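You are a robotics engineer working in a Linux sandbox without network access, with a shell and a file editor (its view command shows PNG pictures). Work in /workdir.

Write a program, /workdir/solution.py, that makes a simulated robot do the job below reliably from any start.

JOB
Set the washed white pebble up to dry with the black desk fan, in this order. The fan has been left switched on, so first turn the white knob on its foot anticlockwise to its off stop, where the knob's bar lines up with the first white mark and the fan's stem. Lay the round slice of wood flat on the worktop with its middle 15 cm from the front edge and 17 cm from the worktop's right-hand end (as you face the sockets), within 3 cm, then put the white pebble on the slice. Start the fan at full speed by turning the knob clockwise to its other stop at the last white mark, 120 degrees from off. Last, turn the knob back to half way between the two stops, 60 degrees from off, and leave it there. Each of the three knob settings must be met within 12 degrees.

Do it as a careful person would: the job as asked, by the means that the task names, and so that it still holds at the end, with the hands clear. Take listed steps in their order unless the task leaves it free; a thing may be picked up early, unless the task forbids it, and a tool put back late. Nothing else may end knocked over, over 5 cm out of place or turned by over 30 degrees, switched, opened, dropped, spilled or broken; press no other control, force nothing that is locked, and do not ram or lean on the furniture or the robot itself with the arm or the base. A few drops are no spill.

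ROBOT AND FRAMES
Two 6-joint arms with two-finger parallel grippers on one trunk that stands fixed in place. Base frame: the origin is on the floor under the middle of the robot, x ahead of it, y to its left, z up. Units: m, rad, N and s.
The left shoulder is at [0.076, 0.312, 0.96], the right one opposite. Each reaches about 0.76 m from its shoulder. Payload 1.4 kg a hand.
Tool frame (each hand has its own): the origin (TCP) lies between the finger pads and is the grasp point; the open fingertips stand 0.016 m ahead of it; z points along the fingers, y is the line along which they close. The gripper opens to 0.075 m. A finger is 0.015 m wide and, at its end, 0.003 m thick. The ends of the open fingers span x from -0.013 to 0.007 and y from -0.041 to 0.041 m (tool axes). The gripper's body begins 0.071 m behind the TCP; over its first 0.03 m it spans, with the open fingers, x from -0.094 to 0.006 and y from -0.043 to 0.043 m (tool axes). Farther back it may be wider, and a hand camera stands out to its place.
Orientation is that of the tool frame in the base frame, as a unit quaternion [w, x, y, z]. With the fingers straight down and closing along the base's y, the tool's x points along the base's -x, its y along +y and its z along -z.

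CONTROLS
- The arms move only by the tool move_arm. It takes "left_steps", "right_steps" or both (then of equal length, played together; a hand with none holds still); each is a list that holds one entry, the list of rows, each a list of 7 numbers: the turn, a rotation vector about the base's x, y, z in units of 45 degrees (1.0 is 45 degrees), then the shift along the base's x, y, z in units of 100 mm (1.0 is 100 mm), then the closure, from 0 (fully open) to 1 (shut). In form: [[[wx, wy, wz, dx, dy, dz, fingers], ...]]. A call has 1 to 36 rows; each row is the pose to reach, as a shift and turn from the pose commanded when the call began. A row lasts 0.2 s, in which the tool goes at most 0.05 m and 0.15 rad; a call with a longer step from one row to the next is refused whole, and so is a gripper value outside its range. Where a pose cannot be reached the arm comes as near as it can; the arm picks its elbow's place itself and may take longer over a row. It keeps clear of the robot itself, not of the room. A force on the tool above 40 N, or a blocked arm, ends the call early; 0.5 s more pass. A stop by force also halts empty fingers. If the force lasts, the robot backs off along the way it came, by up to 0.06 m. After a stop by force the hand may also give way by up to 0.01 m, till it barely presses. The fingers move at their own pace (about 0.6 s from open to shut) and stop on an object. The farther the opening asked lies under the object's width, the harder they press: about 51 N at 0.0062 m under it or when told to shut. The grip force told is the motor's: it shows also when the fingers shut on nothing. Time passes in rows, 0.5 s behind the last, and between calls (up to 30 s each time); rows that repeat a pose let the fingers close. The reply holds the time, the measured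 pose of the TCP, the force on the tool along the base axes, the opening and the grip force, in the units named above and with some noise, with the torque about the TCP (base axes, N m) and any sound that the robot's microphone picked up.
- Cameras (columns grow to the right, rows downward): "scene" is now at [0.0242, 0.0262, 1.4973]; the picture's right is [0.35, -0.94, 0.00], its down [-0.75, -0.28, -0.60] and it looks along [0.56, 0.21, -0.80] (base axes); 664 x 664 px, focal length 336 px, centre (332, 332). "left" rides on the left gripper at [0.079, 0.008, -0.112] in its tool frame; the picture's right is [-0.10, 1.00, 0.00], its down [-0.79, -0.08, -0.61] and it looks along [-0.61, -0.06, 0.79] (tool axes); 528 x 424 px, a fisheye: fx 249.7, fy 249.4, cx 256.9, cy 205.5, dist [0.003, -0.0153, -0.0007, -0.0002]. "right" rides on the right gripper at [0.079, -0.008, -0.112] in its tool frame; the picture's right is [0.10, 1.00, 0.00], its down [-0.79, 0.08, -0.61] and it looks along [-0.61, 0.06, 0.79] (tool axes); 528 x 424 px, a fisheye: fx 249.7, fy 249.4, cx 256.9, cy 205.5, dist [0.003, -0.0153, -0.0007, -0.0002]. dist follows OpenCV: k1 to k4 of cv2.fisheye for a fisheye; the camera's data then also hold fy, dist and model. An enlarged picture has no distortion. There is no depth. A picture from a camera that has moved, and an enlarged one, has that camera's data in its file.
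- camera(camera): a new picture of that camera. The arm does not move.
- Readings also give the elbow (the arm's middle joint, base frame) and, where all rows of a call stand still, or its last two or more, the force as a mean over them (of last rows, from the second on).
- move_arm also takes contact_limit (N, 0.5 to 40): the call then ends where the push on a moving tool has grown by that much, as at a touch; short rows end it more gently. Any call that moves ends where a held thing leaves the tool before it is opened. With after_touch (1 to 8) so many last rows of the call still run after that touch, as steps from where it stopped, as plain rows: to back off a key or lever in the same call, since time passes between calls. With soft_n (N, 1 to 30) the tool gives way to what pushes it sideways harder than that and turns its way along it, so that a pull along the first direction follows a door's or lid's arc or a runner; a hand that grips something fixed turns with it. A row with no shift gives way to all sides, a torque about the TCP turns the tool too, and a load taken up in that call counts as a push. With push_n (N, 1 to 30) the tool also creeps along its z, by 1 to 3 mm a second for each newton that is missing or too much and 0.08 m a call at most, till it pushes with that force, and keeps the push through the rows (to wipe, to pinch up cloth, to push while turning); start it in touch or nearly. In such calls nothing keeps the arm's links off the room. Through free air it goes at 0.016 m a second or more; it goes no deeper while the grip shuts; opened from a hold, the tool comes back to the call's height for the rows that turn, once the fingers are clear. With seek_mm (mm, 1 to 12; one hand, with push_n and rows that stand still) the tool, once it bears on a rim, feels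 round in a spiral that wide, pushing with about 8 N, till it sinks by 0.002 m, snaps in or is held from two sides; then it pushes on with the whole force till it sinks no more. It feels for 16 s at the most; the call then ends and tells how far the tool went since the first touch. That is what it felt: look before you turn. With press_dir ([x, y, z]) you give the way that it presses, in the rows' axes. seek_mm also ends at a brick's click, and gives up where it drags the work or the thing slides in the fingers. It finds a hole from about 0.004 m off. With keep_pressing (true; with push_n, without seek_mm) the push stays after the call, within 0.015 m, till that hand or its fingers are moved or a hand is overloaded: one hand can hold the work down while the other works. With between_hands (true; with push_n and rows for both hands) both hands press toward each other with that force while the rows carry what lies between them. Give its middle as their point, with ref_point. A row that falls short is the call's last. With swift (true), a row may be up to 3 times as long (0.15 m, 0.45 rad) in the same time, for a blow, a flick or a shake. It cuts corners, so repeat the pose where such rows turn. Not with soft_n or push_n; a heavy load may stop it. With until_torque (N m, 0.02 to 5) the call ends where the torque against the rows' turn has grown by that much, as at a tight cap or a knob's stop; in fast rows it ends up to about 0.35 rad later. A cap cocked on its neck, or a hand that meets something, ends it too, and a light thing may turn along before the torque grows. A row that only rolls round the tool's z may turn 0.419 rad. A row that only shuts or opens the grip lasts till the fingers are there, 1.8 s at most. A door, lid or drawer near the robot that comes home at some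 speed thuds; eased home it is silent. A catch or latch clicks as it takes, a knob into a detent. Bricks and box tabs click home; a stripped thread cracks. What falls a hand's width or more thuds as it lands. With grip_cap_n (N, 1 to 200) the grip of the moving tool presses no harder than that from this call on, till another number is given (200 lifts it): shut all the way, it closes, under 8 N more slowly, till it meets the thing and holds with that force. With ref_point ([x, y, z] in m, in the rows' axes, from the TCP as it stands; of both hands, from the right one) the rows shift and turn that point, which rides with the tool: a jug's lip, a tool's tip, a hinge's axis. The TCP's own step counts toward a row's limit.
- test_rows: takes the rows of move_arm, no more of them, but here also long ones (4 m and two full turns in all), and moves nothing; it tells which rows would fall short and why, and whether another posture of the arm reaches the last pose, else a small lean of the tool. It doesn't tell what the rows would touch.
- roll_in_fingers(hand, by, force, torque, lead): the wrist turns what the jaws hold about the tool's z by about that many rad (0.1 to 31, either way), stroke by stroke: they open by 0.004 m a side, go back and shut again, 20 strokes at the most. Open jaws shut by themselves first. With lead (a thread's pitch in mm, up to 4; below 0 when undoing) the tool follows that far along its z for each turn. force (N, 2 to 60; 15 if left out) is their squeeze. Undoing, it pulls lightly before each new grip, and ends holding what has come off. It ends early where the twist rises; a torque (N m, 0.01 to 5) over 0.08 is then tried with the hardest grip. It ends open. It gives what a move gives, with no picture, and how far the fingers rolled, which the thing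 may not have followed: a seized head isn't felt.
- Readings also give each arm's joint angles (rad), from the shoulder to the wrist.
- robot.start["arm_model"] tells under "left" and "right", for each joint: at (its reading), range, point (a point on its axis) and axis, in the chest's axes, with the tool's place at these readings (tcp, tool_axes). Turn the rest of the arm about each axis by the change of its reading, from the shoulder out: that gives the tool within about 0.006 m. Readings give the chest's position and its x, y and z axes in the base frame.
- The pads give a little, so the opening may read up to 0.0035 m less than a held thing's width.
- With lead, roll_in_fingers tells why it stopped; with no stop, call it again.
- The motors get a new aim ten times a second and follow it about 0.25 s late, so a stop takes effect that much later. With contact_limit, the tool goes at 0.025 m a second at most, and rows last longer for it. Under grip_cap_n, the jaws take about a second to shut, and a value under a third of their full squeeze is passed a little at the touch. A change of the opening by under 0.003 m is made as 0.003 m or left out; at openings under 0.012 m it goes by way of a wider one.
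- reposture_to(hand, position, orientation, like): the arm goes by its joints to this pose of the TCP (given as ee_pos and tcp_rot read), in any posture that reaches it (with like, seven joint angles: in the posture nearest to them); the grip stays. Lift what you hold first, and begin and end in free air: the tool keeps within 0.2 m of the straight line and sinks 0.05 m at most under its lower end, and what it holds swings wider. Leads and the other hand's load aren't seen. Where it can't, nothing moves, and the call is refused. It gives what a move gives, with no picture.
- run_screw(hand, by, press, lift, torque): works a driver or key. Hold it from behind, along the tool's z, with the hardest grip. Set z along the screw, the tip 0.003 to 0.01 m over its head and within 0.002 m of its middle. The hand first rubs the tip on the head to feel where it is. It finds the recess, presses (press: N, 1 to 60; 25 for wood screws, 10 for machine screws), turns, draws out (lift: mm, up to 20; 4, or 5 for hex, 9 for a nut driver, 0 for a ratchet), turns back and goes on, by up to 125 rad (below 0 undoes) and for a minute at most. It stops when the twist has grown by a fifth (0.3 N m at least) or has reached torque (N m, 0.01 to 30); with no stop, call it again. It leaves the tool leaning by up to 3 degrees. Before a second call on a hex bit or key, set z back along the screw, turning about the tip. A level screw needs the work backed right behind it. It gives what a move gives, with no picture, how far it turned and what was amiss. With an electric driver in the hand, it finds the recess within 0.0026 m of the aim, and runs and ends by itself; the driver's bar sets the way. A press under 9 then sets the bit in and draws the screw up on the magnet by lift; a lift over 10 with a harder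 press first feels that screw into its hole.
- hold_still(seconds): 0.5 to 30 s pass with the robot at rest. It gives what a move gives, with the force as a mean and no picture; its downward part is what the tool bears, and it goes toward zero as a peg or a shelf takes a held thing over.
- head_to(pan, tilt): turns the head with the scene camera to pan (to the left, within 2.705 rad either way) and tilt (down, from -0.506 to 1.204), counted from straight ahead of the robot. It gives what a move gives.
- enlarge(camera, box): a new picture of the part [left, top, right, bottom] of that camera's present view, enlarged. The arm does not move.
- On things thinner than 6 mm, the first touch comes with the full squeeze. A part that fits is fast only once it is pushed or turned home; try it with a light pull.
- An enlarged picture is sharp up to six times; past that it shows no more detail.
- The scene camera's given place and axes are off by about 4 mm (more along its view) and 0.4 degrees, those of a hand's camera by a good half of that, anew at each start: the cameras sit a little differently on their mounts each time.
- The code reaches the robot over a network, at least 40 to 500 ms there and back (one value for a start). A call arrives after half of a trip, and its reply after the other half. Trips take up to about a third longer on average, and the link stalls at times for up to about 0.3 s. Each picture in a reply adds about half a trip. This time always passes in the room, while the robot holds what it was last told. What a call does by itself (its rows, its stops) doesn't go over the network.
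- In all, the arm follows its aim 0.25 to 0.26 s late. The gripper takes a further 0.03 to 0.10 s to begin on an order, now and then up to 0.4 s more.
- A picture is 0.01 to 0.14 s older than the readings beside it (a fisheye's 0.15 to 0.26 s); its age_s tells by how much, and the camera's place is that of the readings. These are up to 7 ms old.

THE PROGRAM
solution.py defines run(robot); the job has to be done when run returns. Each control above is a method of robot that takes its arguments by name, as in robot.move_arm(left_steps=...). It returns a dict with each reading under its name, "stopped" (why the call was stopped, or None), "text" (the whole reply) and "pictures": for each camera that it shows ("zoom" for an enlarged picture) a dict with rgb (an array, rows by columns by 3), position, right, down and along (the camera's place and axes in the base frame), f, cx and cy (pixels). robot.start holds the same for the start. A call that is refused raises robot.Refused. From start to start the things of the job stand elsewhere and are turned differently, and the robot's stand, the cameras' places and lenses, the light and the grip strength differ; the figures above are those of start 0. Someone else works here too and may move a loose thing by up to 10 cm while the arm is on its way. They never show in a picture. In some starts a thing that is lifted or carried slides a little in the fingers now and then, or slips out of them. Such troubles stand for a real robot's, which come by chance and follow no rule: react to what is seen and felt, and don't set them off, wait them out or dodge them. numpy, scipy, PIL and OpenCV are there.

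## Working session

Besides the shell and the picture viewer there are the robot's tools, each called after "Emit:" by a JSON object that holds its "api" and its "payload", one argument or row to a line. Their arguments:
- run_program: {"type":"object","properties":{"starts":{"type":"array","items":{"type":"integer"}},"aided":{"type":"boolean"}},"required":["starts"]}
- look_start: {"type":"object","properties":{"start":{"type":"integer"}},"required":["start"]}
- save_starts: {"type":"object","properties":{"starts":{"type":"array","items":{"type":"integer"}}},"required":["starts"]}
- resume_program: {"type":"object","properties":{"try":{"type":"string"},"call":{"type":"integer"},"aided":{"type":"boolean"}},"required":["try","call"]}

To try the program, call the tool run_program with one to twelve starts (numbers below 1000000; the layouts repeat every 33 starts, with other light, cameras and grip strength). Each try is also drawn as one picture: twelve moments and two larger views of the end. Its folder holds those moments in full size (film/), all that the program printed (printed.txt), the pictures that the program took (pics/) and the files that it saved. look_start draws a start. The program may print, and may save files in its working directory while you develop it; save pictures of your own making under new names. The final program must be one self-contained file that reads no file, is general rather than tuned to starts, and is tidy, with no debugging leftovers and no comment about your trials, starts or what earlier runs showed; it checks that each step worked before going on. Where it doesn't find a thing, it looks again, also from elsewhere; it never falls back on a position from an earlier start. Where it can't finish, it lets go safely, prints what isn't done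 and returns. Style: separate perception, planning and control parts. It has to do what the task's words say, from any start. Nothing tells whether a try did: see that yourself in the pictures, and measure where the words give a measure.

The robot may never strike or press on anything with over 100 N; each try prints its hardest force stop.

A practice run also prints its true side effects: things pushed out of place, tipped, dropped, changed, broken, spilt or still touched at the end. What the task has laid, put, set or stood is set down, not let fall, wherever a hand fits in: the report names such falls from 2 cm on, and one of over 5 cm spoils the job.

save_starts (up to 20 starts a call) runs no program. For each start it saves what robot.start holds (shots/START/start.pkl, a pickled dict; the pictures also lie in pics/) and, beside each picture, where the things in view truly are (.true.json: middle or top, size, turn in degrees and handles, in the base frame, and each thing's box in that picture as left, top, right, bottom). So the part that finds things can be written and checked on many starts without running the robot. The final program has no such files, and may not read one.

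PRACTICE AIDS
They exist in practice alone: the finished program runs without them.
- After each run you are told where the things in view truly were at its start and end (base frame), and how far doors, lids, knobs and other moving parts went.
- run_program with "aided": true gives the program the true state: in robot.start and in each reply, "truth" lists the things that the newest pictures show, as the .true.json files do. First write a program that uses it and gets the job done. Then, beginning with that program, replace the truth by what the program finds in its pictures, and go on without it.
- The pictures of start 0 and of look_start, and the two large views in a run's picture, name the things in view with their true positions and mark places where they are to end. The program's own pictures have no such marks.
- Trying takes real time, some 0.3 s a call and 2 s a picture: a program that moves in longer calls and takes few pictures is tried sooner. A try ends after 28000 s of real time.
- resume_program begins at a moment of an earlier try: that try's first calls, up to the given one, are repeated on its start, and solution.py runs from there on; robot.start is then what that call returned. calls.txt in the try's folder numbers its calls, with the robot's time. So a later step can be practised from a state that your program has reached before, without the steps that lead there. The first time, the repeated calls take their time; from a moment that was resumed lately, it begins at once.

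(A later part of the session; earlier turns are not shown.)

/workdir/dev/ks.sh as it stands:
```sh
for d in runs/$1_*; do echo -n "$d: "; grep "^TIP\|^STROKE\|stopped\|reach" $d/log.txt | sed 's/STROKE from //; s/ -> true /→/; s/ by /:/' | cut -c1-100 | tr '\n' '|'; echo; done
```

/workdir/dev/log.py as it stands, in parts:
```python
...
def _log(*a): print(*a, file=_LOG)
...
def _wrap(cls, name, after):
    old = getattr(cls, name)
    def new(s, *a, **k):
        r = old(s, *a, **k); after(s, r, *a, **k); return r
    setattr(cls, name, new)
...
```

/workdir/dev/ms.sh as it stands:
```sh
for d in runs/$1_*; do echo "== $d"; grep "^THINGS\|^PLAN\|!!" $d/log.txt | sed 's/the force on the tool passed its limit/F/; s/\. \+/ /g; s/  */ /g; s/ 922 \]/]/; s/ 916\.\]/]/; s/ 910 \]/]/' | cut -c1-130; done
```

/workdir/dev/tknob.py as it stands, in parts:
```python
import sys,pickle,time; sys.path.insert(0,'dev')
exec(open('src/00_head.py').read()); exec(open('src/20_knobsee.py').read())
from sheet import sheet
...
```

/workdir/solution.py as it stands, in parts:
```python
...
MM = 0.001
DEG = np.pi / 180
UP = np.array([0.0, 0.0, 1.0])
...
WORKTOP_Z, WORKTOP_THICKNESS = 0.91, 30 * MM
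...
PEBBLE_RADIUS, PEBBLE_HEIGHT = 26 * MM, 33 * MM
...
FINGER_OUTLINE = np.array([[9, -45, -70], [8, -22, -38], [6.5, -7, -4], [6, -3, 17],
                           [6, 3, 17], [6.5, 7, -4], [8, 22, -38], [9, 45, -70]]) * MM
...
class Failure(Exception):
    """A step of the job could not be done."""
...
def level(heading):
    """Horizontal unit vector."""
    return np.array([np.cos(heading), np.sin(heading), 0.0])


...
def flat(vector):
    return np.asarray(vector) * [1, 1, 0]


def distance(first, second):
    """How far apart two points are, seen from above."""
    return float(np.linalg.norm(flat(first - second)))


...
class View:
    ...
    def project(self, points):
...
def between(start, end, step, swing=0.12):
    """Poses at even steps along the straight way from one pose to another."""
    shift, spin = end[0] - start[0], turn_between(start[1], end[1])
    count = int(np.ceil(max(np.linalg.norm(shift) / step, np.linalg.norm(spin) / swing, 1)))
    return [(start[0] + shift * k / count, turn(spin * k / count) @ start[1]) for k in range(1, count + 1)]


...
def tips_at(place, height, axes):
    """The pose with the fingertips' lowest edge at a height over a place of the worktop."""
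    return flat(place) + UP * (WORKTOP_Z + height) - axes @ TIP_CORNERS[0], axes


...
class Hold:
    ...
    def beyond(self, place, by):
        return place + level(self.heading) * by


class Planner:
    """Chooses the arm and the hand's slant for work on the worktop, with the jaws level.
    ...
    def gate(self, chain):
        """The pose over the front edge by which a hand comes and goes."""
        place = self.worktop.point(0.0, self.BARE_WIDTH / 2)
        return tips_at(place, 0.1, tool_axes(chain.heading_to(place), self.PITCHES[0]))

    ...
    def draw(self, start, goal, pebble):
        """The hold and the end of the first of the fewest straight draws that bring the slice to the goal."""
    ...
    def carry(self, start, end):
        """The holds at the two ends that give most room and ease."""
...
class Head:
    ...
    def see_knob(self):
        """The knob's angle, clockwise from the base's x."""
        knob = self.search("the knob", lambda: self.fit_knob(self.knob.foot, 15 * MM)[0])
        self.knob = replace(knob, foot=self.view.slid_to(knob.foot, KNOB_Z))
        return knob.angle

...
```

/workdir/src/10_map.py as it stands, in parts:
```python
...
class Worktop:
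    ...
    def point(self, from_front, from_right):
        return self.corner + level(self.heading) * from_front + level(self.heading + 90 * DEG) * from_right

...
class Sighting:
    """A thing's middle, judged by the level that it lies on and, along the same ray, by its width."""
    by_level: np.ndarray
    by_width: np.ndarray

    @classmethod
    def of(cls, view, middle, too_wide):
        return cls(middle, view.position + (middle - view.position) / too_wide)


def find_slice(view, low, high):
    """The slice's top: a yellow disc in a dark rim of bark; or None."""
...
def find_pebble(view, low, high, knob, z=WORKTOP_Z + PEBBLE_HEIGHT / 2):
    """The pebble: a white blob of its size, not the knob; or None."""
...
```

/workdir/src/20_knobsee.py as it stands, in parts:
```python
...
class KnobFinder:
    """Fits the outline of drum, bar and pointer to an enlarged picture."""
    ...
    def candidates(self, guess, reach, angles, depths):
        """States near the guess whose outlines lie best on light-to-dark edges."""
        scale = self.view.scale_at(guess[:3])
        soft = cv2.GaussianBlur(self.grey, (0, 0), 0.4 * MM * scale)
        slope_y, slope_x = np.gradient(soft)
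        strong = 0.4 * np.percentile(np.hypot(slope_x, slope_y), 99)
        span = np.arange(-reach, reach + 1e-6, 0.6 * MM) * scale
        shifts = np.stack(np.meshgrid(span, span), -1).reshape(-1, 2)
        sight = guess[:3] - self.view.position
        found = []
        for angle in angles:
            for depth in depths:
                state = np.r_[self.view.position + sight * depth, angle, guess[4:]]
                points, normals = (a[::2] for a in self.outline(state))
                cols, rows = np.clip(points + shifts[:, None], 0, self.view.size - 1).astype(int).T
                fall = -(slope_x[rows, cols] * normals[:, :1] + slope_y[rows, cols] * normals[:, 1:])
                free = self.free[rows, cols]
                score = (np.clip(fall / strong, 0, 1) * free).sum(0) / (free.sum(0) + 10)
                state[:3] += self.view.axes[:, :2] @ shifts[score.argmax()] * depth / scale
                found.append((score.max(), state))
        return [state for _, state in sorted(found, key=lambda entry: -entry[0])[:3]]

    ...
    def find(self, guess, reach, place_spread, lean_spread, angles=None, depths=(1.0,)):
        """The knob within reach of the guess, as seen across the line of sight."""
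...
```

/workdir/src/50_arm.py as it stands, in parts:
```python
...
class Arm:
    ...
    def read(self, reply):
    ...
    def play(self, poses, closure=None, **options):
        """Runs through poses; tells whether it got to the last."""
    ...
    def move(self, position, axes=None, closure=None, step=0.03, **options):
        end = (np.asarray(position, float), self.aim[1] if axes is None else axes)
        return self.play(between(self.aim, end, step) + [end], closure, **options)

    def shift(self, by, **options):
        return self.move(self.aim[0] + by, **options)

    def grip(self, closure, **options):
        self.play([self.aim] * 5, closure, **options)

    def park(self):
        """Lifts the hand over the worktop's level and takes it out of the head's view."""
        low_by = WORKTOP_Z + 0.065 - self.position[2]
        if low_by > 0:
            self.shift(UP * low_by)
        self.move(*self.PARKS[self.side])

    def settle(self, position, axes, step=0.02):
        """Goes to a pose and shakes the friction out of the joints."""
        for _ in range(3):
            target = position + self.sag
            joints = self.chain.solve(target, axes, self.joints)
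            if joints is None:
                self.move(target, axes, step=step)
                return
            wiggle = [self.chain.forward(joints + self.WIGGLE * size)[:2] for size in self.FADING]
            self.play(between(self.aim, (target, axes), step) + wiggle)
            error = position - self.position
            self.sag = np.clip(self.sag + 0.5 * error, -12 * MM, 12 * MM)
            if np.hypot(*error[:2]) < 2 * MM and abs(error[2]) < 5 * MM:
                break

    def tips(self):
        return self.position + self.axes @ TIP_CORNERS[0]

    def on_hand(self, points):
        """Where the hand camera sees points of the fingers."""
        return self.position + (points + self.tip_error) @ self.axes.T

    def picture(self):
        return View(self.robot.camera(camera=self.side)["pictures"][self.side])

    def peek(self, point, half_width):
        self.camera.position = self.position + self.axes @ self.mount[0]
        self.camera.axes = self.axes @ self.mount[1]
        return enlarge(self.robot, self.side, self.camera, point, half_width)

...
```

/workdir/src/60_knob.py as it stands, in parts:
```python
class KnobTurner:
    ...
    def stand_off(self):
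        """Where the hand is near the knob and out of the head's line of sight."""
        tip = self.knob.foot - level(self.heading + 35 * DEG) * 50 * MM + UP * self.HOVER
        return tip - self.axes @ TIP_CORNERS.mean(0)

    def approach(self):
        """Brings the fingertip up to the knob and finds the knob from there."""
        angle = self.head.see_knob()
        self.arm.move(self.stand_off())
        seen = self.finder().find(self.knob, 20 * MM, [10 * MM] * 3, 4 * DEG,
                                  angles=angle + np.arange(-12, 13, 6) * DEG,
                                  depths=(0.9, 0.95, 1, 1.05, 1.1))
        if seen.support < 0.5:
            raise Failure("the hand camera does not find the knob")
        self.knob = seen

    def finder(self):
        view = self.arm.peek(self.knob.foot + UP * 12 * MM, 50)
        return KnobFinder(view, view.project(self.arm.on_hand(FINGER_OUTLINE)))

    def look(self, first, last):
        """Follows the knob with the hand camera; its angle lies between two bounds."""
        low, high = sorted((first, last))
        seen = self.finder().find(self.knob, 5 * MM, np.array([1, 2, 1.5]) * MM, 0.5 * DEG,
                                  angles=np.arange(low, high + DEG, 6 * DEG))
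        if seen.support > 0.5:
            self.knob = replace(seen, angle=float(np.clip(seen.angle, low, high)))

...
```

```bash
cd /workdir && cat > dev/sub.py <<'EOF'
def sub(f,a,b):
    s=open(f).read(); assert s.count(a)==1,(f,a,s.count(a)); open(f,'w').write(s.replace(a,b))
EOF
cat > src/70_mover.py <<'EOF'
class Mover:
    """Slides the slice and carries the pebble.  Each try ends with the arm parked.

    An arm may be centimetres from where it reads, so its own camera says where
    the thing is, and its fingertips feel for the worktop's level.
    """

    HOVER, SKIM, CARRY = 70 * MM, 48 * MM, 31 * MM
    UNMOVED = 40 * MM

    def __init__(self, arms, head):
        self.arms, self.head = arms, head
        self.planner = Planner([arm.chain for arm in arms], head.worktop, head.knob.foot)
        self.arm = self.doubted = None
        self.error = np.zeros(3)

    @contextmanager
    def hand_over(self, hold, place):
        """Brings the open hand over a place, and afterwards takes it away, empty."""
        arm = self.arm = next(arm for arm in self.arms if arm.chain is hold.chain)
        self.error = np.zeros(3)
        arm.move(*self.planner.gate(hold.chain), closure=0.0)
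        try:
            arm.settle(*self.pose(place, self.HOVER, hold.axes), step=0.03)
            yield arm
        finally:
            self.let_go()
            self.to_height(self.HOVER, 15 * MM)
            arm.move(*self.planner.gate(hold.chain))
            arm.park()

    def pose(self, place, height, axes):
        """The pose, in the arm's readings, with the fingertips at a height over a place."""
        position, axes = tips_at(place, height, axes)
        return position + self.error, axes

    def confirm(self, expected, sighting):
        """Learns the arm's error from a sighting; False when the thing seems to have been moved.

        The head is believed once it has found the thing in the doubted place again.
        """
        doubted, self.doubted = self.doubted, None
        seen = sighting and sighting.middle_given(expected)
        if seen is not None and distance(seen, expected) < self.UNMOVED:
            self.error = np.clip(seen - expected, -35 * MM, 35 * MM)
        elif doubted is None or distance(doubted, expected) > 8 * MM:
            self.doubted = expected
        return self.doubted is None

    def to_height(self, height, step):
        position, axes = self.arm.aim
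        return self.arm.move(flat(position) + UP * self.pose(position, height, axes)[0][2], step=step)

    def touch_down(self, height, step):
        """Lowers the hand till it bears lightly on something at about a height."""
        arm = self.arm
        for depth in np.arange(16, 50, 10) * MM:
            if not self.to_height(height - depth, step) or arm.position[2] - arm.aim[0][2] > 11 * MM:
                break
        self.error[2] = arm.tips()[2] - WORKTOP_Z - height

    def holding(self):
        return self.arm.closure > 0 and self.arm.gap > 12 * MM

    def let_go(self, height=0.0):
        """Sets down what is held, on something of a height."""
        if self.holding():
            self.touch_down(height, 6 * MM)
            self.to_height(height, 6 * MM)
            self.arm.grip(0.0)

    def slide_slice(self, wood, pebble):
        """Draws the slice to its place, or part of the way, nested behind the open fingertips."""
        hold, end = self.planner.draw(wood, self.head.goal, pebble)
        with self.hand_over(hold, hold.beyond(wood, -30 * MM)) as arm:
            if not self.confirm(wood, find_slice(arm.picture(), wood - 0.13, wood + 0.13)):
                return
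            arm.settle(*self.pose(hold.beyond(wood, Planner.NESTED + Planner.RUN_UP), self.SKIM, hold.axes))
            self.touch_down(0.0, 12 * MM)
            self.to_height(-13 * MM, 12 * MM)
            for _ in range(4):
                left = flat(hold.beyond(end, Planner.NESTED) + self.error - arm.tips())
                if np.linalg.norm(left) < 4 * MM or not arm.shift(left, step=12 * MM):
                    break
            arm.move(arm.position + UP * 15 * MM, step=8 * MM)

    def carry_pebble(self, pebble, to):
        """Takes the pebble up and sets it down on a point."""
        first, last = self.planner.carry(pebble, to)
        with self.hand_over(first, pebble) as arm:
            sighting = find_pebble(arm.picture(), pebble - 0.13, pebble + 0.13, self.head.knob.foot, pebble[2])
            if not self.confirm(pebble, sighting):
                return
            lies_at = pebble[2] - PEBBLE_HEIGHT / 2 - WORKTOP_Z
            arm.settle(*self.pose(pebble, lies_at + self.SKIM, first.axes))
            self.touch_down(lies_at, 12 * MM)
            self.to_height(lies_at + 4 * MM, 6 * MM)
            arm.grip(1.0)
            if abs(arm.gap - 2 * PEBBLE_RADIUS) > 12 * MM:
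                arm.grip(0.0)
            elif (self.to_height(self.CARRY + 6 * MM, 10 * MM) and self.holding()
                  and arm.settle(*self.pose(to, self.CARRY, last.axes))):
                self.let_go(to[2] - WORKTOP_Z)


EOF
python - <<'EOF'
from dev.sub import sub
sub('src/10_map.py','''        return cls(middle, view.position + (middle - view.position) / too_wide)
''','''        return cls(view.position, middle, view.position + (middle - view.position) / too_wide)

    def middle_given(self, expected):
        """The point of the ray at the median of the two distances and the expected one."""
        ray = (self.by_level - self.eye) / distance(self.by_level, self.eye)
        return self.eye + ray * np.median([distance(p, self.eye) for p in (self.by_level, self.by_width, expected)])
''')
sub('src/10_map.py','''    by_level: np.ndarray
''','''    eye: np.ndarray
    by_level: np.ndarray
''')
sub('src/50_arm.py','''        """Goes to a pose and shakes the friction out of the joints."""''','''        """Goes to a pose and shakes the friction out of the joints; tells whether nothing stopped it."""''')
sub('src/50_arm.py','''                self.move(target, axes, step=step)
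                return
''','''                return self.move(target, axes, step=step)
''')
sub('src/50_arm.py','''            self.play(between(self.aim, (target, axes), step) + wiggle)
''','''            if not self.play(between(self.aim, (target, axes), step) + wiggle):
                return False
''')
sub('src/50_arm.py','''abs(error[2]) < 5 * MM:
                break
''','''abs(error[2]) < 5 * MM:
                break
        return True
''')
f='src/20_knobsee.py'
sub(f,'''        soft = cv2.GaussianBlur(self.grey, (0, 0), 0.4 * MM * scale)
''','''        step = max(0.6 * MM, reach / 40)
        soft = cv2.GaussianBlur(self.grey, (0, 0), 0.67 * step * scale)
''')
sub(f,"reach + 1e-6, 0.6 * MM)","reach + 1e-6, step)")
f='src/60_knob.py'
s=open(f).read()
a=s.index('    def approach(self):'); b=s.index('    def look(self')
s=s[:a]+'''    def approach(self):
        """Brings the fingertip up to the knob, which is sought widely first and then closely."""
        angles = self.head.see_knob() + np.array([-8, 0, 8]) * DEG
        for tries in ([(0.045, 0.0, 110, 0.055), (0.07, 0.02, 110, 0.07), (0.025, 0.01, 130, 0.055)],
                      [(0.0, 0.0, 55, 0.012), (0.01, 0.005, 70, 0.02)]):
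            for back, up, half_width, reach in tries:
                self.arm.move(self.stand_off() - level(self.heading) * back + UP * up)
                seen = self.finder(half_width).find(self.knob, reach, [reach / 2] * 3, 4 * DEG,
                                                    angles=angles, depths=(0.92, 1, 1.08))
                if seen.support > 0.6:
                    self.knob = seen
                    break
            else:
                raise Failure("the hand camera does not find the knob")

    def finder(self, half_width):
        view = self.arm.peek(self.knob.foot + UP * 12 * MM, half_width)
        return KnobFinder(view, view.project(self.arm.on_hand(FINGER_OUTLINE)))

'''+s[b:]
s=s.replace("self.finder().find(self.knob, 5 * MM","self.finder(50).find(self.knob, 5 * MM")
open(f,'w').write(s)
EOF
cat >> dev/log.py <<'EOF'
_wrap(Mover, 'confirm', lambda s, r, *a: _log('CONFIRM', r, 'error', s.error / MM))
_wrap(Mover, 'touch_down', lambda s, r, *a: _log('TOUCH error', s.error / MM))
_wrap(KnobFinder, 'find', lambda s, r, g, reach, *a, **k: reach > 0.01 and _log('FIND reach %.0f' % (reach / MM), (r.foot - g.foot) / MM, 'lean', r.lean / DEG, 'angle %.0f support %.2f' % (r.angle / DEG, r.support)))
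EOF
sed -i 's/\^THINGS\\|/^THINGS\\|^CONFIRM\\|^TOUCH\\|/' dev/ms.sh; sed -i 's/grep "^THINGS\(.*\) \$d\/log.txt |/grep "^THINGS\1 $d\/log.txt | grep -v "heard: click" |/' dev/ms.sh; cat dev/ms.sh
cat src/*.py dev/log.py > solution.py && python -c "import solution" ; rm -f log.txt
```

```text
for d in runs/$1_*; do echo "== $d"; grep "^THINGS\|^CONFIRM\|^TOUCH\|^PLAN\|!!" $d/log.txt | grep -v "heard: click" | sed 's/the force on the tool passed its limit/F/; s/\. \+/ /g; s/  */ /g; s/ 922 \]/]/; s/ 916\.\]/]/; s/ 910 \]/]/' | cut -c1-130; done
```

Emit:
{"api": "run_program", "payload": {
  "starts": [19,6,10],
  "aided": true
}}

```text
start 19: the program ran to its end; ended at 1580 s after 659 calls; force stops 0; side effects: none; picture: runs/021_start19/film.png
truly, at the start (base frame, m): desk fan speed dial middle [0.663, -0.08, 0.957], turned to 85.0 degrees (shut 0.0, open 120.0); wood plaque middle [0.35, 0.187, 0.916], turned -172.0 degrees; spot before the fan top [0.448, -0.08, 0.91], turned 0.0 degrees; white quartz pebble middle [0.543, 0.086, 0.926], turned 31.0 degrees; measuring jug middle [0.478, 0.36, 0.982], turned -90.0 degrees; kettle switch middle [0.621, 0.323, 0.948], turned to 0.0 degrees (shut 0.0, open 14.0)
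truly, at the end (base frame, m): desk fan speed dial middle [0.663, -0.08, 0.957], turned to 60.2 degrees (shut 0.0, open 120.0); wood plaque middle [0.433, -0.084, 0.916], turned -166.0 degrees; spot before the fan top [0.448, -0.08, 0.91], turned 0.0 degrees; white quartz pebble middle [0.434, -0.084, 0.938], turned 9.0 degrees; measuring jug middle [0.478, 0.36, 0.982], turned -90.0 degrees; desk fan vanes middle [0.691, -0.08, 1.175], turned to 91380.0 degrees (shut 0.0, open 180.0); kettle switch middle [0.621, 0.323, 0.948], turned to 0.0 degrees (shut 0.0, open 14.0); desk fan middle [0.733, -0.08, 1.109], turned -90.0 degrees
truly, parts that move: desk fan speed dial turns from 0 (shut) to 120 (open) degrees: 85 at the start, -0 to 85 on the way, 60.2 at the end; kettle switch turns from 0 (shut) to 14 (open) degrees: 0 at the start, 0 to 0 on the way, 0 at the end; desk fan vanes turns from 0 (shut) to 180 (open) degrees: 55.8 at the start, 55.8 to 91380 on the way, 91380 at the end; fan socket switch turns from -7 (shut) to 7 (open) degrees: 7 at the start, 7 to 7 on the way, 7 at the end; kettle socket switch turns from -7 (shut) to 7 (open) degrees: 7 at the start, 7 to 7 on the way, 7 at the end; kettle lid turns from 0 (shut) to 82 (open) degrees: -0 at the start, -0 to -0 on the way, -0 at the end; left cupboard door turns from 0 (shut) to 94 (open) degrees: 0 at the start, 0 to 0 on the way, 0 at the end; right cupboard door turns from 0 (shut) to 94 (open) degrees: 0 at the start, 0 to 0 on the way, 0 at the end
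Stopped, as the knob stays at 59 degrees. Not done: turn the fan to full speed and back to half.

start 6: the program ran to its end; ended at 410 s after 289 calls; force stops 0; side effects: none; picture: runs/021_start6/film.png
truly, at the start (base frame, m): desk fan speed dial middle [0.713, -0.13, 0.957], turned to 85.0 degrees (shut 0.0, open 120.0); wood plaque middle [0.517, 0.036, 0.916], turned -103.0 degrees; spot before the fan top [0.498, -0.13, 0.91], turned 0.0 degrees; white quartz pebble middle [0.624, 0.083, 0.926], turned -77.0 degrees; measuring jug middle [0.528, 0.31, 0.982], turned -90.0 degrees; kettle switch middle [0.671, 0.273, 0.948], turned to 0.0 degrees (shut 0.0, open 14.0); left cupboard door middle [0.397, 0.311, 0.51], turned to 0.0 degrees (shut 0.0, open 94.0); right cupboard door middle [0.397, -0.082, 0.51], turned to 0.0 degrees (shut 0.0, open 94.0)
truly, at the end (base frame, m): desk fan speed dial middle [0.713, -0.13, 0.957], turned to 60.3 degrees (shut 0.0, open 120.0); wood plaque middle [0.496, -0.124, 0.916], turned -84.0 degrees; spot before the fan top [0.498, -0.13, 0.91], turned 0.0 degrees; white quartz pebble middle [0.494, -0.127, 0.938], turned -100.0 degrees; measuring jug middle [0.528, 0.31, 0.982], turned -90.0 degrees; desk fan vanes middle [0.741, -0.13, 1.175], turned to 342024.5 degrees (shut 0.0, open 180.0); desk fan middle [0.783, -0.13, 1.109], turned -90.0 degrees
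truly, parts that move: desk fan speed dial turns from 0 (shut) to 120 (open) degrees: 85 at the start, -0 to 120 on the way, 60.3 at the end; kettle switch turns from 0 (shut) to 14 (open) degrees: 0 at the start, 0 to 0 on the way, 0 at the end; left cupboard door turns from 0 (shut) to 94 (open) degrees: 0 at the start, 0 to 0 on the way, 0 at the end; right cupboard door turns from 0 (shut) to 94 (open) degrees: 0 at the start, 0 to 0 on the way, 0 at the end; desk fan vanes turns from 0 (shut) to 180 (open) degrees: 55.8 at the start, 55.8 to 342024 on the way, 342024 at the end; fan socket switch turns from -7 (shut) to 7 (open) degrees: 7 at the start, 7 to 7 on the way, 7 at the end; kettle socket switch turns from -7 (shut) to 7 (open) degrees: 7 at the start, 7 to 7 on the way, 7 at the end; kettle lid turns from 0 (shut) to 82 (open) degrees: -0 at the start, -0 to -0 on the way, -0 at the end
Done: the pebble lies on the slice before the fan, which runs at half speed.

start 10: the program ran to its end; ended at 298 s after 206 calls; force stops 0; side effects: none; picture: runs/021_start10/film.png
truly, at the start (base frame, m): desk fan speed dial middle [0.663, -0.03, 0.957], turned to 85.0 degrees (shut 0.0, open 120.0); wood plaque middle [0.368, 0.223, 0.916], turned -118.0 degrees; spot before the fan top [0.448, -0.03, 0.91], turned 0.0 degrees; white quartz pebble middle [0.566, 0.197, 0.926], turned -81.0 degrees; measuring jug middle [0.478, 0.41, 0.982], turned -90.0 degrees; kettle switch middle [0.621, 0.373, 0.948], turned to 0.0 degrees (shut 0.0, open 14.0); desk fan middle [0.733, -0.03, 1.109], turned -90.0 degrees
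truly, at the end (base frame, m): desk fan speed dial middle [0.663, -0.03, 0.957], turned to 59.9 degrees (shut 0.0, open 120.0); wood plaque middle [0.444, -0.04, 0.916], turned -108.0 degrees; spot before the fan top [0.448, -0.03, 0.91], turned 0.0 degrees; white quartz pebble middle [0.449, -0.024, 0.938], turned -112.0 degrees; measuring jug middle [0.478, 0.41, 0.982], turned -90.0 degrees; kettle switch middle [0.621, 0.373, 0.948], turned to 0.0 degrees (shut 0.0, open 14.0); desk fan vanes middle [0.691, -0.03, 1.175], turned to 384026.7 degrees (shut 0.0, open 180.0); desk fan middle [0.733, -0.03, 1.109], turned -90.0 degrees
truly, parts that move: desk fan speed dial turns from 0 (shut) to 120 (open) degrees: 85 at the start, -0 to 120 on the way, 59.9 at the end; kettle switch turns from 0 (shut) to 14 (open) degrees: 0 at the start, 0 to 0 on the way, 0 at the end; desk fan vanes turns from 0 (shut) to 180 (open) degrees: 55.8 at the start, 55.8 to 384027 on the way, 384027 at the end; fan socket switch turns from -7 (shut) to 7 (open) degrees: 7 at the start, 7 to 7 on the way, 7 at the end; kettle socket switch turns from -7 (shut) to 7 (open) degrees: 7 at the start, 7 to 7 on the way, 7 at the end; kettle lid turns from 0 (shut) to 82 (open) degrees: -0 at the start, -0 to -0 on the way, -0 at the end; left cupboard door turns from 0 (shut) to 94 (open) degrees: 0 at the start, 0 to 0 on the way, 0 at the end; right cupboard door turns from 0 (shut) to 94 (open) degrees: 0 at the start, 0 to 0 on the way, 0 at the end
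Done: the pebble lies on the slice before the fan, which runs at half speed.
```

```bash
cd /workdir; sh dev/ks.sh 021; sh dev/ms.sh 021; grep "^FIND reach [15]" runs/021_*/log.txt | grep -v "reach 15" | cut -c6-140
```

```text
runs/021_start10: FIND reach 25 [-20.8   2.3  12.1] lean [-0. -0.] angle 85 support 0.96|TIP True [ 1.9 -0.3 -1.9]|FIND reach 15 [-13.3   0.7  11.8] lean [-0. -0.] angle 85 support 0.96|FIND reach 55 [-4.2  7.7 10.4] lean [-0.9 -1.3] angle 80 support 0.94|FIND reach 12 [ 2.7 -1.3 -1.2] lean [-0.8 -2.5] angle 83 support 0.93|FIND reach 15 [-13.2   0.7  11.9] lean [-0. -0.] angle 85 support 0.96|85:-88→0.3|FIND reach 15 [-12.3   0.7  11. ] lean [ 0. -0.] angle -0 support 0.96|  !! ['left hand out of reach, approached as far as the arm can: row 18 (row 18: joint 4 at its end |  !! ['left hand out of reach, approached as far as the arm can: row 2 (row 2: joint 4 at its end (1|  !! ["right hand out of reach, approached as far as the arm can: row 5 (row 5: the arm can't take t|FIND reach 15 [-12.1   0.6  10.8] lean [ 0.1 -0. ] angle -0 support 0.96|FIND reach 55 [-4.2  7.8 10. ] lean [-0.9 -2. ] angle -1 support 0.92|FIND reach 12 [ 1.9 -1.3 -0.6] lean [-1.1 -2. ] angle -0 support 0.95|FIND reach 15 [-12.2   0.7  10.9] lean [ 0. -0.] angle -0 support 0.96|-0:125→60.5|FIND reach 15 [-14.2   0.9  12.8] lean [-0.1 -0. ] angle 60 support 0.95|60:64→60.4|FIND reach 15 [-14.4   0.8  12.9] lean [-0.1  0. ] angle 60 support 0.95|60:64→60.4|FIND reach 15 [-14.4   0.8  12.9] lean [-0.1 -0. ] angle 60 support 0.95|60:64→74.5|FIND reach 15 [-13.5   0.7  12. ] lean [-0.1 -0. ] angle 75 support 0.96|75:50→119.8|FIND reach 15 [-13.6   0.7  12.2] lean [ 0. -0.] angle 120 support 0.96|FIND reach 15 [-13.6   0.7  12.2] lean [ 0. -0.] angle 120 support 0.96|120:-59→119.6|FIND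 reach 15 [-13.6   0.8  12.2] lean [ 0. -0.] angle 120 support 0.96|120:-59→59.7|FIND reach 15 [-14.1   0.8  12.7] lean [-0.1  0. ] angle 60 support 0.95|FIND reach 15 [-14.3   0.8  12.8] lean [-0.1  0. ] angle 60 support 0.95|
runs/021_start19: FIND reach 25 [-15.2   5.2   7.1] lean [-0. -0.] angle 85 support 0.93|TIP True [ 2.9  2.2 -1.6]|FIND reach 15 [-8.1  1.   7.2] lean [-0. -0.] angle 85 support 0.96|FIND reach 55 [-13.2   6.2  38. ] lean [ 2.9 -3.8] angle 81 support 0.90|FIND reach 12 [ 3.7  6.1 -2.2] lean [ 3.1 -5.7] angle 84 support 0.93|FIND reach 15 [-8.1  1.1  7.2] lean [-0. -0.] angle 85 support 0.96|85:-89→59.3|FIND reach 15 [-9.   1.2  8. ] lean [-0.1  0. ] angle 59 support 0.96|59:-63→0.1|FIND reach 15 [-8.   1.   7.1] lean [-0. -0.] angle -0 support 0.96|  !! ['right hand out of reach, approached as far as the arm can: row 5 (row 5: joint 4 at its end (|  !! ['right hand out of reach, approached as far as the arm can: row 9 (row 9: joint 4 at its end (|  !! ['right hand out of reach, approached as far as the arm can: row 3 (row 3: joint 4 at its end (|  !! ['right hand out of reach, approached as far as the arm can: row 9 (row 9: joint 4 at its end (|  !! ['right hand out of reach, approached as far as the arm can: row 3 (row 3: joint 4 at its end (|  !! ['right hand out of reach, approached as far as the arm can: row 9 (row 9: joint 4 at its end (|  !! ['right hand out of reach, approached as far as the arm can: row 3 (row 3: joint 4 at its end (|  !! ['right hand out of reach, approached as far as the arm can: row 9 (row 9: joint 4 at its end (|  !! ['right hand out of reach, approached as far as the arm can: row 3 (row 3: joint 4 at its end (|FIND reach 15 [-8.   1.   7.1] lean [-0. -0.] angle -0 support 0.96|FIND reach 55 [-16.7   4.8  41.7] lean [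 2.8 -5.2] angle 1 support 0.93|FIND reach 12 [ 4.1  5.8 -2.1] lean [ 3.2 -5.2] angle 0 support 0.93|FIND reach 15 [-7.9  1.   7. ] lean [-0. -0.] angle -0 support 0.96|-0:125→0.0|FIND reach 15 [-8.   1.1  7.1] lean [-0. -0.] angle -0 support 0.96|-0:125→0.1|FIND reach 15 [-7.9  1.   7.1] lean [-0. -0.] angle -0 support 0.96|-0:125→0.3|FIND reach 15 [-7.9  1.   7. ] lean [-0. -0.] angle 0 support 0.96|0:124→0.2|FIND reach 15 [-7.9  1.   7. ] lean [-0. -0.] angle -0 support 0.96|-0:124→0.2|FIND reach 15 [-8.   1.   7.1] lean [-0. -0.] angle -0 support 0.97|-0:124→0.2|FIND reach 15 [-8.   1.   7.1] lean [-0. -0.] angle -0 support 0.97|-0:124→0.1|FIND reach 15 [-8.   1.   7.1] lean [-0. -0.] angle -0 support 0.97|-0:125→0.0|FIND reach 15 [-8.   1.1  7.1] lean [-0. -0.] angle -0 support 0.96|-0:125→0.1|FIND reach 15 [-8.   1.   7.1] lean [-0. -0.] angle -0 support 0.96|-0:125→0.2|FIND reach 15 [-8.   1.   7.1] lean [-0. -0.] angle -0 support 0.97|FIND reach 15 [-8.   1.   7.1] lean [-0. -0.] angle -0 support 0.97|FIND reach 55 [-16.4   4.6  41.9] lean [ 2.9 -5.3] angle 1 support 0.92|FIND reach 12 [ 4.   6.1 -2.5] lean [ 3.  -5.2] angle 1 support 0.93|FIND reach 15 [-8.   1.1  7.1] lean [-0. -0.] angle -0 support 0.96|-0:124→0.1|FIND reach 15 [-7.9  1.   7. ] lean [-0. -0.] angle -0 support 0.96|-0:125→0.2|FIND reach 15 [-7.9  1.   7. ] lean [-0. -0.] angle -0 support 0.97|-0:124→0.1|FIND reach 15 [-8.   1.   7.1] lean [-0. -0.] angle -0 support 0.96|-0:125→0.2|FIND reach 15 [-7.9  1.   7. ] lean [-0. -0.] angle -0 support 0.96|-0:124→0.2|FIND reach 15 [-7.9  1.   7.1] lean [-0. -0.] angle -0 support 0.97|-0:124→0.2|FIND reach 15 [-8.   1.1  7.1] lean [-0. -0.] angle -0 support 0.96|-0:124→0.1|FIND reach 15 [-7.9  1.   7. ] lean [-0. -0.] angle -0 support 0.97|-0:125→0.2|FIND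 reach 15 [-7.9  1.   7. ] lean [-0. -0.] angle -0 support 0.96|-0:124→0.2|FIND reach 15 [-7.9  1.   7. ] lean [-0. -0.] angle -0 support 0.96|-0:124→60.5|FIND reach 15 [-8.9  1.2  8. ] lean [-0.  0.] angle 60 support 0.94|
runs/021_start6: FIND reach 25 [-1.9 -3.4 11.4] lean [-0. -0.] angle 85 support 0.95|TIP True [-3.   1.2 -0.6]|FIND reach 15 [-13.7   2.7  11.2] lean [-0. -0.] angle 85 support 0.95|FIND reach 55 [-11.5  -1.3  21.2] lean [ 3.7 -1.1] angle 81 support 0.91|FIND reach 12 [ 1.7  0.8 -1.1] lean [ 4.  -2.2] angle 83 support 0.91|FIND reach 15 [-13.5   2.6  11.1] lean [-0. -0.] angle 85 support 0.96|85:-89→0.0|FIND reach 15 [-14.7   2.9  12.1] lean [-0. -0.] angle 0 support 0.95|  !! ['right hand out of reach, approached as far as the arm can: row 5 (row 5: the arm is stretched|FIND reach 15 [-14.7   2.9  12.1] lean [-0. -0.] angle -0 support 0.97|FIND reach 55 [-12.8  -2.   21.4] lean [ 4.  -1.8] angle -1 support 0.89|FIND reach 12 [ 2.1  0.8 -0.5] lean [ 4.2 -1.8] angle -1 support 0.95|FIND reach 15 [-14.8   2.8  12.1] lean [-0. -0.] angle 0 support 0.96|0:124→0.2|FIND reach 15 [-14.7   2.9  12.1] lean [-0. -0.] angle 0 support 0.96|0:124→0.7|FIND reach 15 [-15.    2.9  12.3] lean [ 0. -0.] angle 1 support 0.95|1:123→0.7|FIND reach 15 [-14.8   2.9  12.1] lean [ 0. -0.] angle 1 support 0.95|1:123→0.1|FIND reach 15 [-14.8   2.8  12.1] lean [-0. -0.] angle 0 support 0.95|0:124→77.3|FIND reach 15 [-14.2   2.8  11.6] lean [-0. -0.] angle 78 support 0.93|78:47→78.6|FIND reach 15 [-14.    2.7  11.5] lean [-0. -0.] angle 79 support 0.95|79:45→119.3|FIND reach 15 [-13.8   2.6  11.3] lean [ 0.  -0.1] angle 120 support 0.95|FIND reach 15 [-13.8   2.6  11.3] lean [ 0.  -0.1] angle 120 support 0.94|120:-59→119.4|FIND reach 15 [-13.8   2.7  11.3] lean [ 0.  -0.1] angle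 120 support 0.95|120:-59→60.6|FIND reach 15 [-15.7   3.   13. ] lean [-0. -0.] angle 61 support 0.93|FIND reach 15 [-15.8   3.   13. ] lean [-0. -0.] angle 60 support 0.93|
== runs/021_start10
THINGS [363.2 219.6] [564.4 196.3 926.5] goal [439.6 -34.5] true [368 223] [566 197 926.]
PLAN draw l h72 p37 to [379.6 145.5]
 !! ['left hand out of reach, approached as far as the arm can: row 18 (row 18: joint 4 at its end (1 is at the shoulder); short b
CONFIRM True error [11.8 -9 0 ]
TOUCH error [11.8 -9 6.1]
 !! ['left hand out of reach, approached as far as the arm can: row 2 (row 2: joint 4 at its end (1 is at the shoulder); short by 
THINGS [383.9 149.8] [564.4 196.4 926.5] goal [439.6 -34.5] true [388 153] [566 197 926.]
PLAN draw r h96 p46 to [439.6 -34.5]
CONFIRM True error [9.3 6.1 8.7]
 !! ["right hand out of reach, approached as far as the arm can: row 5 (row 5: the arm can't take that pose from this posture; sho
TOUCH error [ 9.3 6.1 10.3]
THINGS [439.2 -44.1] [564.5 196.4 926.5] goal [439.6 -34.5] true [444 -40] [566 197 926.]
PLAN carry l h-12 p37 -> l h-42 p37
CONFIRM True error [14.1 -5.8 13.6]
TOUCH error [14.1 -5.8 14.2]
TOUCH error [14.1 -5.8 24.3]
THINGS [438.5 -43.8] [445 -26.5 938.5] goal [439.6 -34.5] true [444 -40] [449 -24 938.]
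THINGS [438.5 -43.8] [445 -26.3 938.5] goal [439.6 -34.5] true [444 -40] [449 -24 938.]
== runs/021_start19
THINGS [352.1 183.6] [545.4 85.6 926.5] goal [447.9 -82.9] true [350 187] [543 86 926.]
PLAN draw r h72 p46 to [357.9 142.1]
CONFIRM False error [0 0 0.]
THINGS [352.1 183.6] [545.5 85.6 926.5] goal [447.9 -82.9] true [350 187] [543 86 926.]
PLAN draw r h72 p46 to [357.9 142.1]
CONFIRM True error [0 0 0.]
TOUCH error [ 0 0 26.3]
THINGS [350.2 109.1] [545.4 85.6 926.5] goal [447.9 -82.9] true [348 112] [543 86 926.]
PLAN draw r h108 p37 to [447.9 -82.9]
CONFIRM False error [0 0 0.]
THINGS [350.2 109.1] [545.4 85.6 926.5] goal [447.9 -82.9] true [348 112] [543 86 926.]
PLAN draw r h108 p37 to [447.9 -82.9]
CONFIRM True error [0 0 0.]
TOUCH error [ 0 0 21.9]
 !! ['right hand out of reach, approached as far as the arm can: row 5 (row 5: joint 4 at its end (1 is at the shoulder); short by
THINGS [432.1 -68.7] [545.3 85.6 926.5] goal [447.9 -82.9] true [430 -66] [543 86 926.]
PLAN draw r h108 p37 to [447.9 -82.9]
 !! ['right hand out of reach, approached as far as the arm can: row 9 (row 9: joint 4 at its end (1 is at the shoulder); short by
CONFIRM True error [-3.1 10.9 4.1]
TOUCH error [-3.1 10.9 10.3]
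 !! ['right hand out of reach, approached as far as the arm can: row 3 (row 3: joint 4 at its end (1 is at the shoulder); short by
THINGS [427.8 -84.3] [545.5 85.6 926.5] goal [447.9 -82.9] true [426 -82] [543 86 926.]
PLAN draw r h108 p37 to [ 447.9 -127.9]
 !! ['right hand out of reach, approached as far as the arm can: row 9 (row 9: joint 4 at its end (1 is at the shoulder); short by
CONFIRM True error [-2.7 11.1 4 ]
TOUCH error [-2.7 11.1 10.1]
 !! ['right hand out of reach, approached as far as the arm can: row 3 (row 3: joint 4 at its end (1 is at the shoulder); short by
THINGS [ 440.7 -131.7] [545.5 85.6 926.5] goal [447.9 -82.9] true [ 438 -129] [543 86 926.]
PLAN draw r h-48 p37 to [417.9 -37.9]
CONFIRM True error [13 16.8 0.5]
TOUCH error [13 16.8 7.7]
THINGS [421.2 -41.5] [545.4 85.6 926.5] goal [447.9 -82.9] true [419 -39] [543 86 926.]
PLAN draw r h108 p37 to [447.9 -82.9]
 !! ['right hand out of reach, approached as far as the arm can: row 9 (row 9: joint 4 at its end (1 is at the shoulder); short by
CONFIRM True error [-3.4 13.5 5.4]
TOUCH error [-3.4 13.5 11.5]
 !! ['right hand out of reach, approached as far as the arm can: row 3 (row 3: joint 4 at its end (1 is at the shoulder); short by
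THINGS [410.8 -60.7] [545.4 85.7 926.5] goal [447.9 -82.9] true [409 -58] [543 86 926.]
PLAN draw l h-108 p42 to [417.9 -37.9]
CONFIRM True error [-4 1.5 3.2]
TOUCH error [-4 1.5 5 ]
THINGS [416.4 -29.9] [545.5 85.6 926.5] goal [447.9 -82.9] true [414 -27] [543 86 926.]
PLAN draw r h108 p37 to [447.9 -82.9]
 !! ['right hand out of reach, approached as far as the arm can: row 9 (row 9: joint 4 at its end (1 is at the shoulder); short by
CONFIRM True error [-4.1 15 5.1]
TOUCH error [-4.1 15 11.9]
 !! ['right hand out of reach, approached as far as the arm can: row 3 (row 3: joint 4 at its end (1 is at the shoulder); short by
THINGS [435.4 -85.8] [545.4 85.6 926.5] goal [447.9 -82.9] true [433 -83] [543 86 926.]
PLAN carry l h-24 p37 -> l h-46 p37
CONFIRM True error [ 1.4 -4.7 3.4]
TOUCH error [ 1.4 -4.7 3.6]
TOUCH error [ 1.4 -4.7 11.4]
THINGS [435.2 -85] [434.7 -82.9 938.5] goal [447.9 -82.9] true [433 -84] [434 -84 938.]
== runs/021_start6
THINGS [518.6 35.7] [630.5 85.6 926.5] goal [ 496 -132 910.] true [517 36] [624 83 926.]
PLAN draw r h60 p46 to [ 496 -132.]
CONFIRM False error [0 0 0.]
THINGS [518.8 35.6] [630.5 85.7 926.5] goal [ 496 -132 910.] true [517 36] [624 83 926.]
PLAN draw r h60 p46 to [ 496 -132.]
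CONFIRM True error [-2.1 15.3 13.6]
 !! ['right hand out of reach, approached as far as the arm can: row 5 (row 5: the arm is stretched; short by 0.007 m and 0.0 rad)
TOUCH error [-2.1 15.3 11.9]
THINGS [ 497.4 -124.8] [630.4 85.6 926.5] goal [ 496 -132 910.] true [ 496 -124] [624 83 926.]
PLAN carry l h-21 p46 -> l h-44 p46
CONFIRM True error [ 1.9 -10.8 0.7]
TOUCH error [ 1.9 -10.8 5.7]
TOUCH error [ 1.9 -10.8 18.3]
THINGS [ 497.3 -124.4] [ 495.7 -126.2 938.5] goal [ 496 -132 910.] true [ 496 -124] [ 494 -127 938.]
THINGS [ 497.3 -124.6] [ 495.8 -126.2 938.5] goal [ 496 -132 910.] true [ 496 -124] [ 494 -127 938.]
021_start10/log.txt:FIND reach 55 [-4.2  7.7 10.4] lean [-0.9 -1.3] angle 80 support 0.94
021_start10/log.txt:FIND reach 12 [ 2.7 -1.3 -1.2] lean [-0.8 -2.5] angle 83 support 0.93
021_start10/log.txt:FIND reach 55 [-4.2  7.8 10. ] lean [-0.9 -2. ] angle -1 support 0.92
021_start10/log.txt:FIND reach 12 [ 1.9 -1.3 -0.6] lean [-1.1 -2. ] angle -0 support 0.95
021_start19/log.txt:FIND reach 55 [-13.2   6.2  38. ] lean [ 2.9 -3.8] angle 81 support 0.90
021_start19/log.txt:FIND reach 12 [ 3.7  6.1 -2.2] lean [ 3.1 -5.7] angle 84 support 0.93
021_start19/log.txt:FIND reach 55 [-16.7   4.8  41.7] lean [ 2.8 -5.2] angle 1 support 0.93
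021_start19/log.txt:FIND reach 12 [ 4.1  5.8 -2.1] lean [ 3.2 -5.2] angle 0 support 0.93
021_start19/log.txt:FIND reach 55 [-16.4   4.6  41.9] lean [ 2.9 -5.3] angle 1 support 0.92
021_start19/log.txt:FIND reach 12 [ 4.   6.1 -2.5] lean [ 3.  -5.2] angle 1 support 0.93
021_start6/log.txt:FIND reach 55 [-11.5  -1.3  21.2] lean [ 3.7 -1.1] angle 81 support 0.91
021_start6/log.txt:FIND reach 12 [ 1.7  0.8 -1.1] lean [ 4.  -2.2] angle 83 support 0.91
021_start6/log.txt:FIND reach 55 [-12.8  -2.   21.4] lean [ 4.  -1.8] angle -1 support 0.89
021_start6/log.txt:FIND reach 12 [ 2.1  0.8 -0.5] lean [ 4.2 -1.8] angle -1 support 0.95
```

```bash
cd /workdir && grep -n "^STROKE" runs/021_start19/log.txt | head -12; awk '/^STROKE/{n++} n==3||n==4' runs/021_start19/log.txt | grep -v "pic\|FIND" | cut -c1-150 | head -70
```

```text
35:STROKE from 85 by -89 -> true 59.3
63:STROKE from 59 by -63 -> true 0.1
350:STROKE from -0 by 125 -> true 0.0
381:STROKE from -0 by 125 -> true 0.1
409:STROKE from -0 by 125 -> true 0.3
440:STROKE from 0 by 124 -> true 0.2
468:STROKE from -0 by 124 -> true 0.2
496:STROKE from -0 by 124 -> true 0.2
524:STROKE from -0 by 124 -> true 0.1
552:STROKE from -0 by 125 -> true 0.0
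580:STROKE from -0 by 125 -> true 0.1
608:STROKE from -0 by 125 -> true 0.2
STROKE from -0 by 125 -> true 0.0
  mv r [ 585.3 -121.4 1016.8] lag [22.1 11.5 10. ] dq [  19   89 -252  247   35  -59] F [3.2 1.9 0.5] gap 0.0 dial 0.0
HEAD -0.6 0.96 true 0.0 [667.9 -82.9 946. ]
  mv r [ 624.5  -92.5 1023.5] lag [22.8 12.5  6.6] dq [  15  118 -301  279   27  -52] F [-1.9 -0.9 -0.9] gap 0.0 dial 0.0
  mv r [ 624.1  -92.2 1022.7] lag [23.2 12.2  7.6] dq [  15  118 -307  287   28  -51] F [-3.8 -2.4 -2.2] gap 0.0 dial 0.0
  mv r [ 623.6  -92.9 1024.7] lag [23.7 12.9  6.3] dq [  16  122 -304  276   31  -53] F [-0.2  0.1 -1. ] gap 0.0 dial 0.0
KNOB seen 0 0.94 true 0.0 foot [655.7 -72.1 980.7] a [-19.7 -17.5] b [-10.5 -22.2] h 40.1
  mv r [ 623.5  -92.7 1023.7] lag [23.3 13.3  6.9] dq [  17  119 -304  278   28  -53] F [ 5.2  1.  -0.2] gap 0.0 dial 0.0
  mv r [ 623.   -91.8 1024.2] lag [23.8 12.4  6.5] dq [  16  120 -306  282   32  -49] F [ 1.7  0.6 -0.6] gap 0.0 dial 0.0
  mv r [ 622.1  -91.  1022.5] lag [24.7 11.6  8.1] dq [  13  121 -309  281   28  -53] F [-1.5 -0.5 -2.2] gap 0.0 dial 0.0
KNOB seen 0 0.95 true 0.0 foot [655.6 -71.9 980.7] a [-21.1 -18.9] b [ -8.8 -20.6] h 38.0
  mv r [ 623.1  -91.1 1025.3] lag [23.5 11.8  6. ] dq [  14  120 -300  275   30  -53] F [2.8 1.  0.4] gap 0.0 dial 0.0
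  mv r [ 622.7  -91.4 1024. ] lag [23.9 12.   6.6] dq [  15  120 -305  281   33  -55] F [-1.2  0.  -0.7] gap 0.0 dial 0.0
  mv r [ 622.6  -91.8 1023.5] lag [24.  12.5  7. ] dq [  14  121 -305  277   25  -54] F [5.  1.7 1.1] gap 0.0 dial 0.0
KNOB seen 1 0.94 true 0.0 foot [655.9 -72.4 980.9] a [-20.8 -18.7] b [ -9.2 -21. ] h 38.7
  mv r [ 622.6  -91.5 1023.6] lag [24.3 11.8  7.4] dq [  15  120 -305  277   33  -51] F [-3.3 -0.9 -1.5] gap 0.0 dial 0.0
  mv r [ 623.4  -91.3 1025.8] lag [23.5 11.6  5.5] dq [  14  121 -303  279   29  -54] F [ 2.   0.3 -0.6] gap 0.0 dial 0.0
  mv r [ 622.5  -92.2 1023. ] lag [24.4 12.3  7.5] dq [  15  121 -308  279   30  -53] F [ 1.3 -0.1 -0.7] gap 0.0 dial 0.0
KNOB seen 1 0.94 true 0.0 foot [655.7 -72.6 981. ] a [-20.8 -18.5] b [ -9.3 -21.1] h 38.2
  mv r [ 637.5  -90.2 1007.9] lag [ 21.6  10.6 -18.7] dq [  13  129 -282  308   29  -55] F [-1.2 -0.6  2.5] gap 0.0 dial 0.1
  mv r [ 635.4  -84.7 1008.3] lag [ 16.5  12.5 -19.1] dq [  19  112 -267  323   31  -60] F [3.9 1.3 2.7] gap 0.0 dial 0.1
KNOB seen -0 0.93 true 0.1 foot [652.4 -71.8 978.1] a [-4.5 -2.3] b [ -2.3 -14. ] h 27.4
  mv r [ 639.9  -86.6 1007.6] lag [ 21.   11.  -21.2] dq [  15  130 -292  334   32  -56] F [-5.4 -1.2  1.9] gap 0.0 dial 0.1
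  mv r [ 637.4  -87.8 1018.8] lag [23.5 12.2 16.6] dq [  15  119 -333  292   33  -56] F [-0.4  0.1 -3. ] gap 0.0 dial 0.1
STROKE from -0 by 125 -> true 0.1
  mv r [ 582.1 -120.4 1014.3] lag [21.5 11.3  9.8] dq [  19   84 -240  236   34  -56] F [ 7.5  3.9 -0.1] gap 0.0 dial 0.1
HEAD -0.6 0.96 true 0.1 [667.9 -82.9 946. ]
  mv r [ 619.2  -92.3 1021.5] lag [24.3 13.1  6.8] dq [  18  119 -300  273   35  -50] F [-1.3  0.5 -0.7] gap 0.0 dial 0.1
  mv r [ 619.6  -91.5 1022.3] lag [23.9 12.3  5.9] dq [  16  119 -301  281   33  -49] F [ 0.2 -1.8 -0.7] gap 0.0 dial 0.1
  mv r [ 620.4  -90.2 1022.3] lag [23.1 11.   5.5] dq [  14  114 -291  274   31  -47] F [-0.8 -1.  -0.9] gap 0.0 dial 0.1
KNOB seen 1 0.94 true 0.1 foot [655.2 -72.  980.9] a [-22.4 -20.1] b [ -7.9 -19.7] h 37.6
  mv r [ 622.7  -91.8 1025.8] lag [23.5 12.1  4.2] dq [  14  122 -301  281   28  -49] F [0.3 0.3 0.4] gap 0.0 dial 0.1
  mv r [ 622.2  -90.8 1024.2] lag [24.  11.3  5. ] dq [  14  121 -301  279   31  -50] F [-1.1 -0.4 -2.1] gap 0.0 dial 0.1
  mv r [ 622.2  -92.  1024. ] lag [24.  12.3  5.2] dq [  16  121 -297  269   32  -50] F [-0.4  0.6 -1. ] gap 0.0 dial 0.1
KNOB seen 1 0.94 true 0.1 foot [655.9 -73.1 981. ] a [-21.3 -19. ] b [ -8.7 -20.4] h 39.2
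  mv r [ 623.3  -92.3 1025.8] lag [23.6 11.9  3.5] dq [  14  123 -301  280   29  -53] F [2.9 1.7 0. ] gap 0.0 dial 0.1
  mv r [ 623.8  -92.4 1026. ] lag [23.1 12.   2.5] dq [  15  122 -298  279   29  -56] F [ 0.2 -0.9 -0.7] gap 0.0 dial 0.1
  mv r [ 622.3  -92.6 1021. ] lag [24.6 12.2  6.6] dq [  14  121 -305  279   29  -51] F [-0.8 -0.6  0.1] gap 0.0 dial 0.1
KNOB seen 1 0.94 true 0.1 foot [655.5 -72.3 980.4] a [-20.8 -18.6] b [-10.  -21.7] h 36.7
  mv r [ 622.5  -92.4 1020.9] lag [24.1 12.8  7.8] dq [  15  119 -306  280   26  -50] F [ 0.6  0.5 -0.8] gap 0.0 dial 0.1
  mv r [ 623.5  -91.9 1023.5] lag [23.1 12.3  6.6] dq [  14  118 -301  279   26  -52] F [-1.2 -0.2 -1.7] gap 0.0 dial 0.1
  mv r [ 622.8  -90.9 1023.2] lag [23.8 11.3  7. ] dq [  13  118 -298  271   28  -52] F [-4.2 -0.7 -2.2] gap 0.0 dial 0.1
KNOB seen 1 0.94 true 0.1 foot [655.8 -72.1 980.7] a [-20.7 -18.4] b [ -8.5 -20.2] h 38.6
  mv r [634.6 -92.2 997.7] lag [24.  12.1 -8.7] dq [  14  124 -285  281   26  -54] F [-1.   0.7  3.2] gap 0.0 dial 0.0
  mv r [635.8 -95.3 997.6] lag [23.6 11.2 -8.6] dq [  15  121 -281  282   33  -52] F [-1.7  1.1  2.2] gap 0.0 dial 0.0
  mv r [ 636.1  -95.1 1022.3] lag [23.3 11.  15.7] dq [  15  117 -329  296   33  -54] F [-0.7 -0.2 -4.5] gap 0.0 dial 0.3
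```

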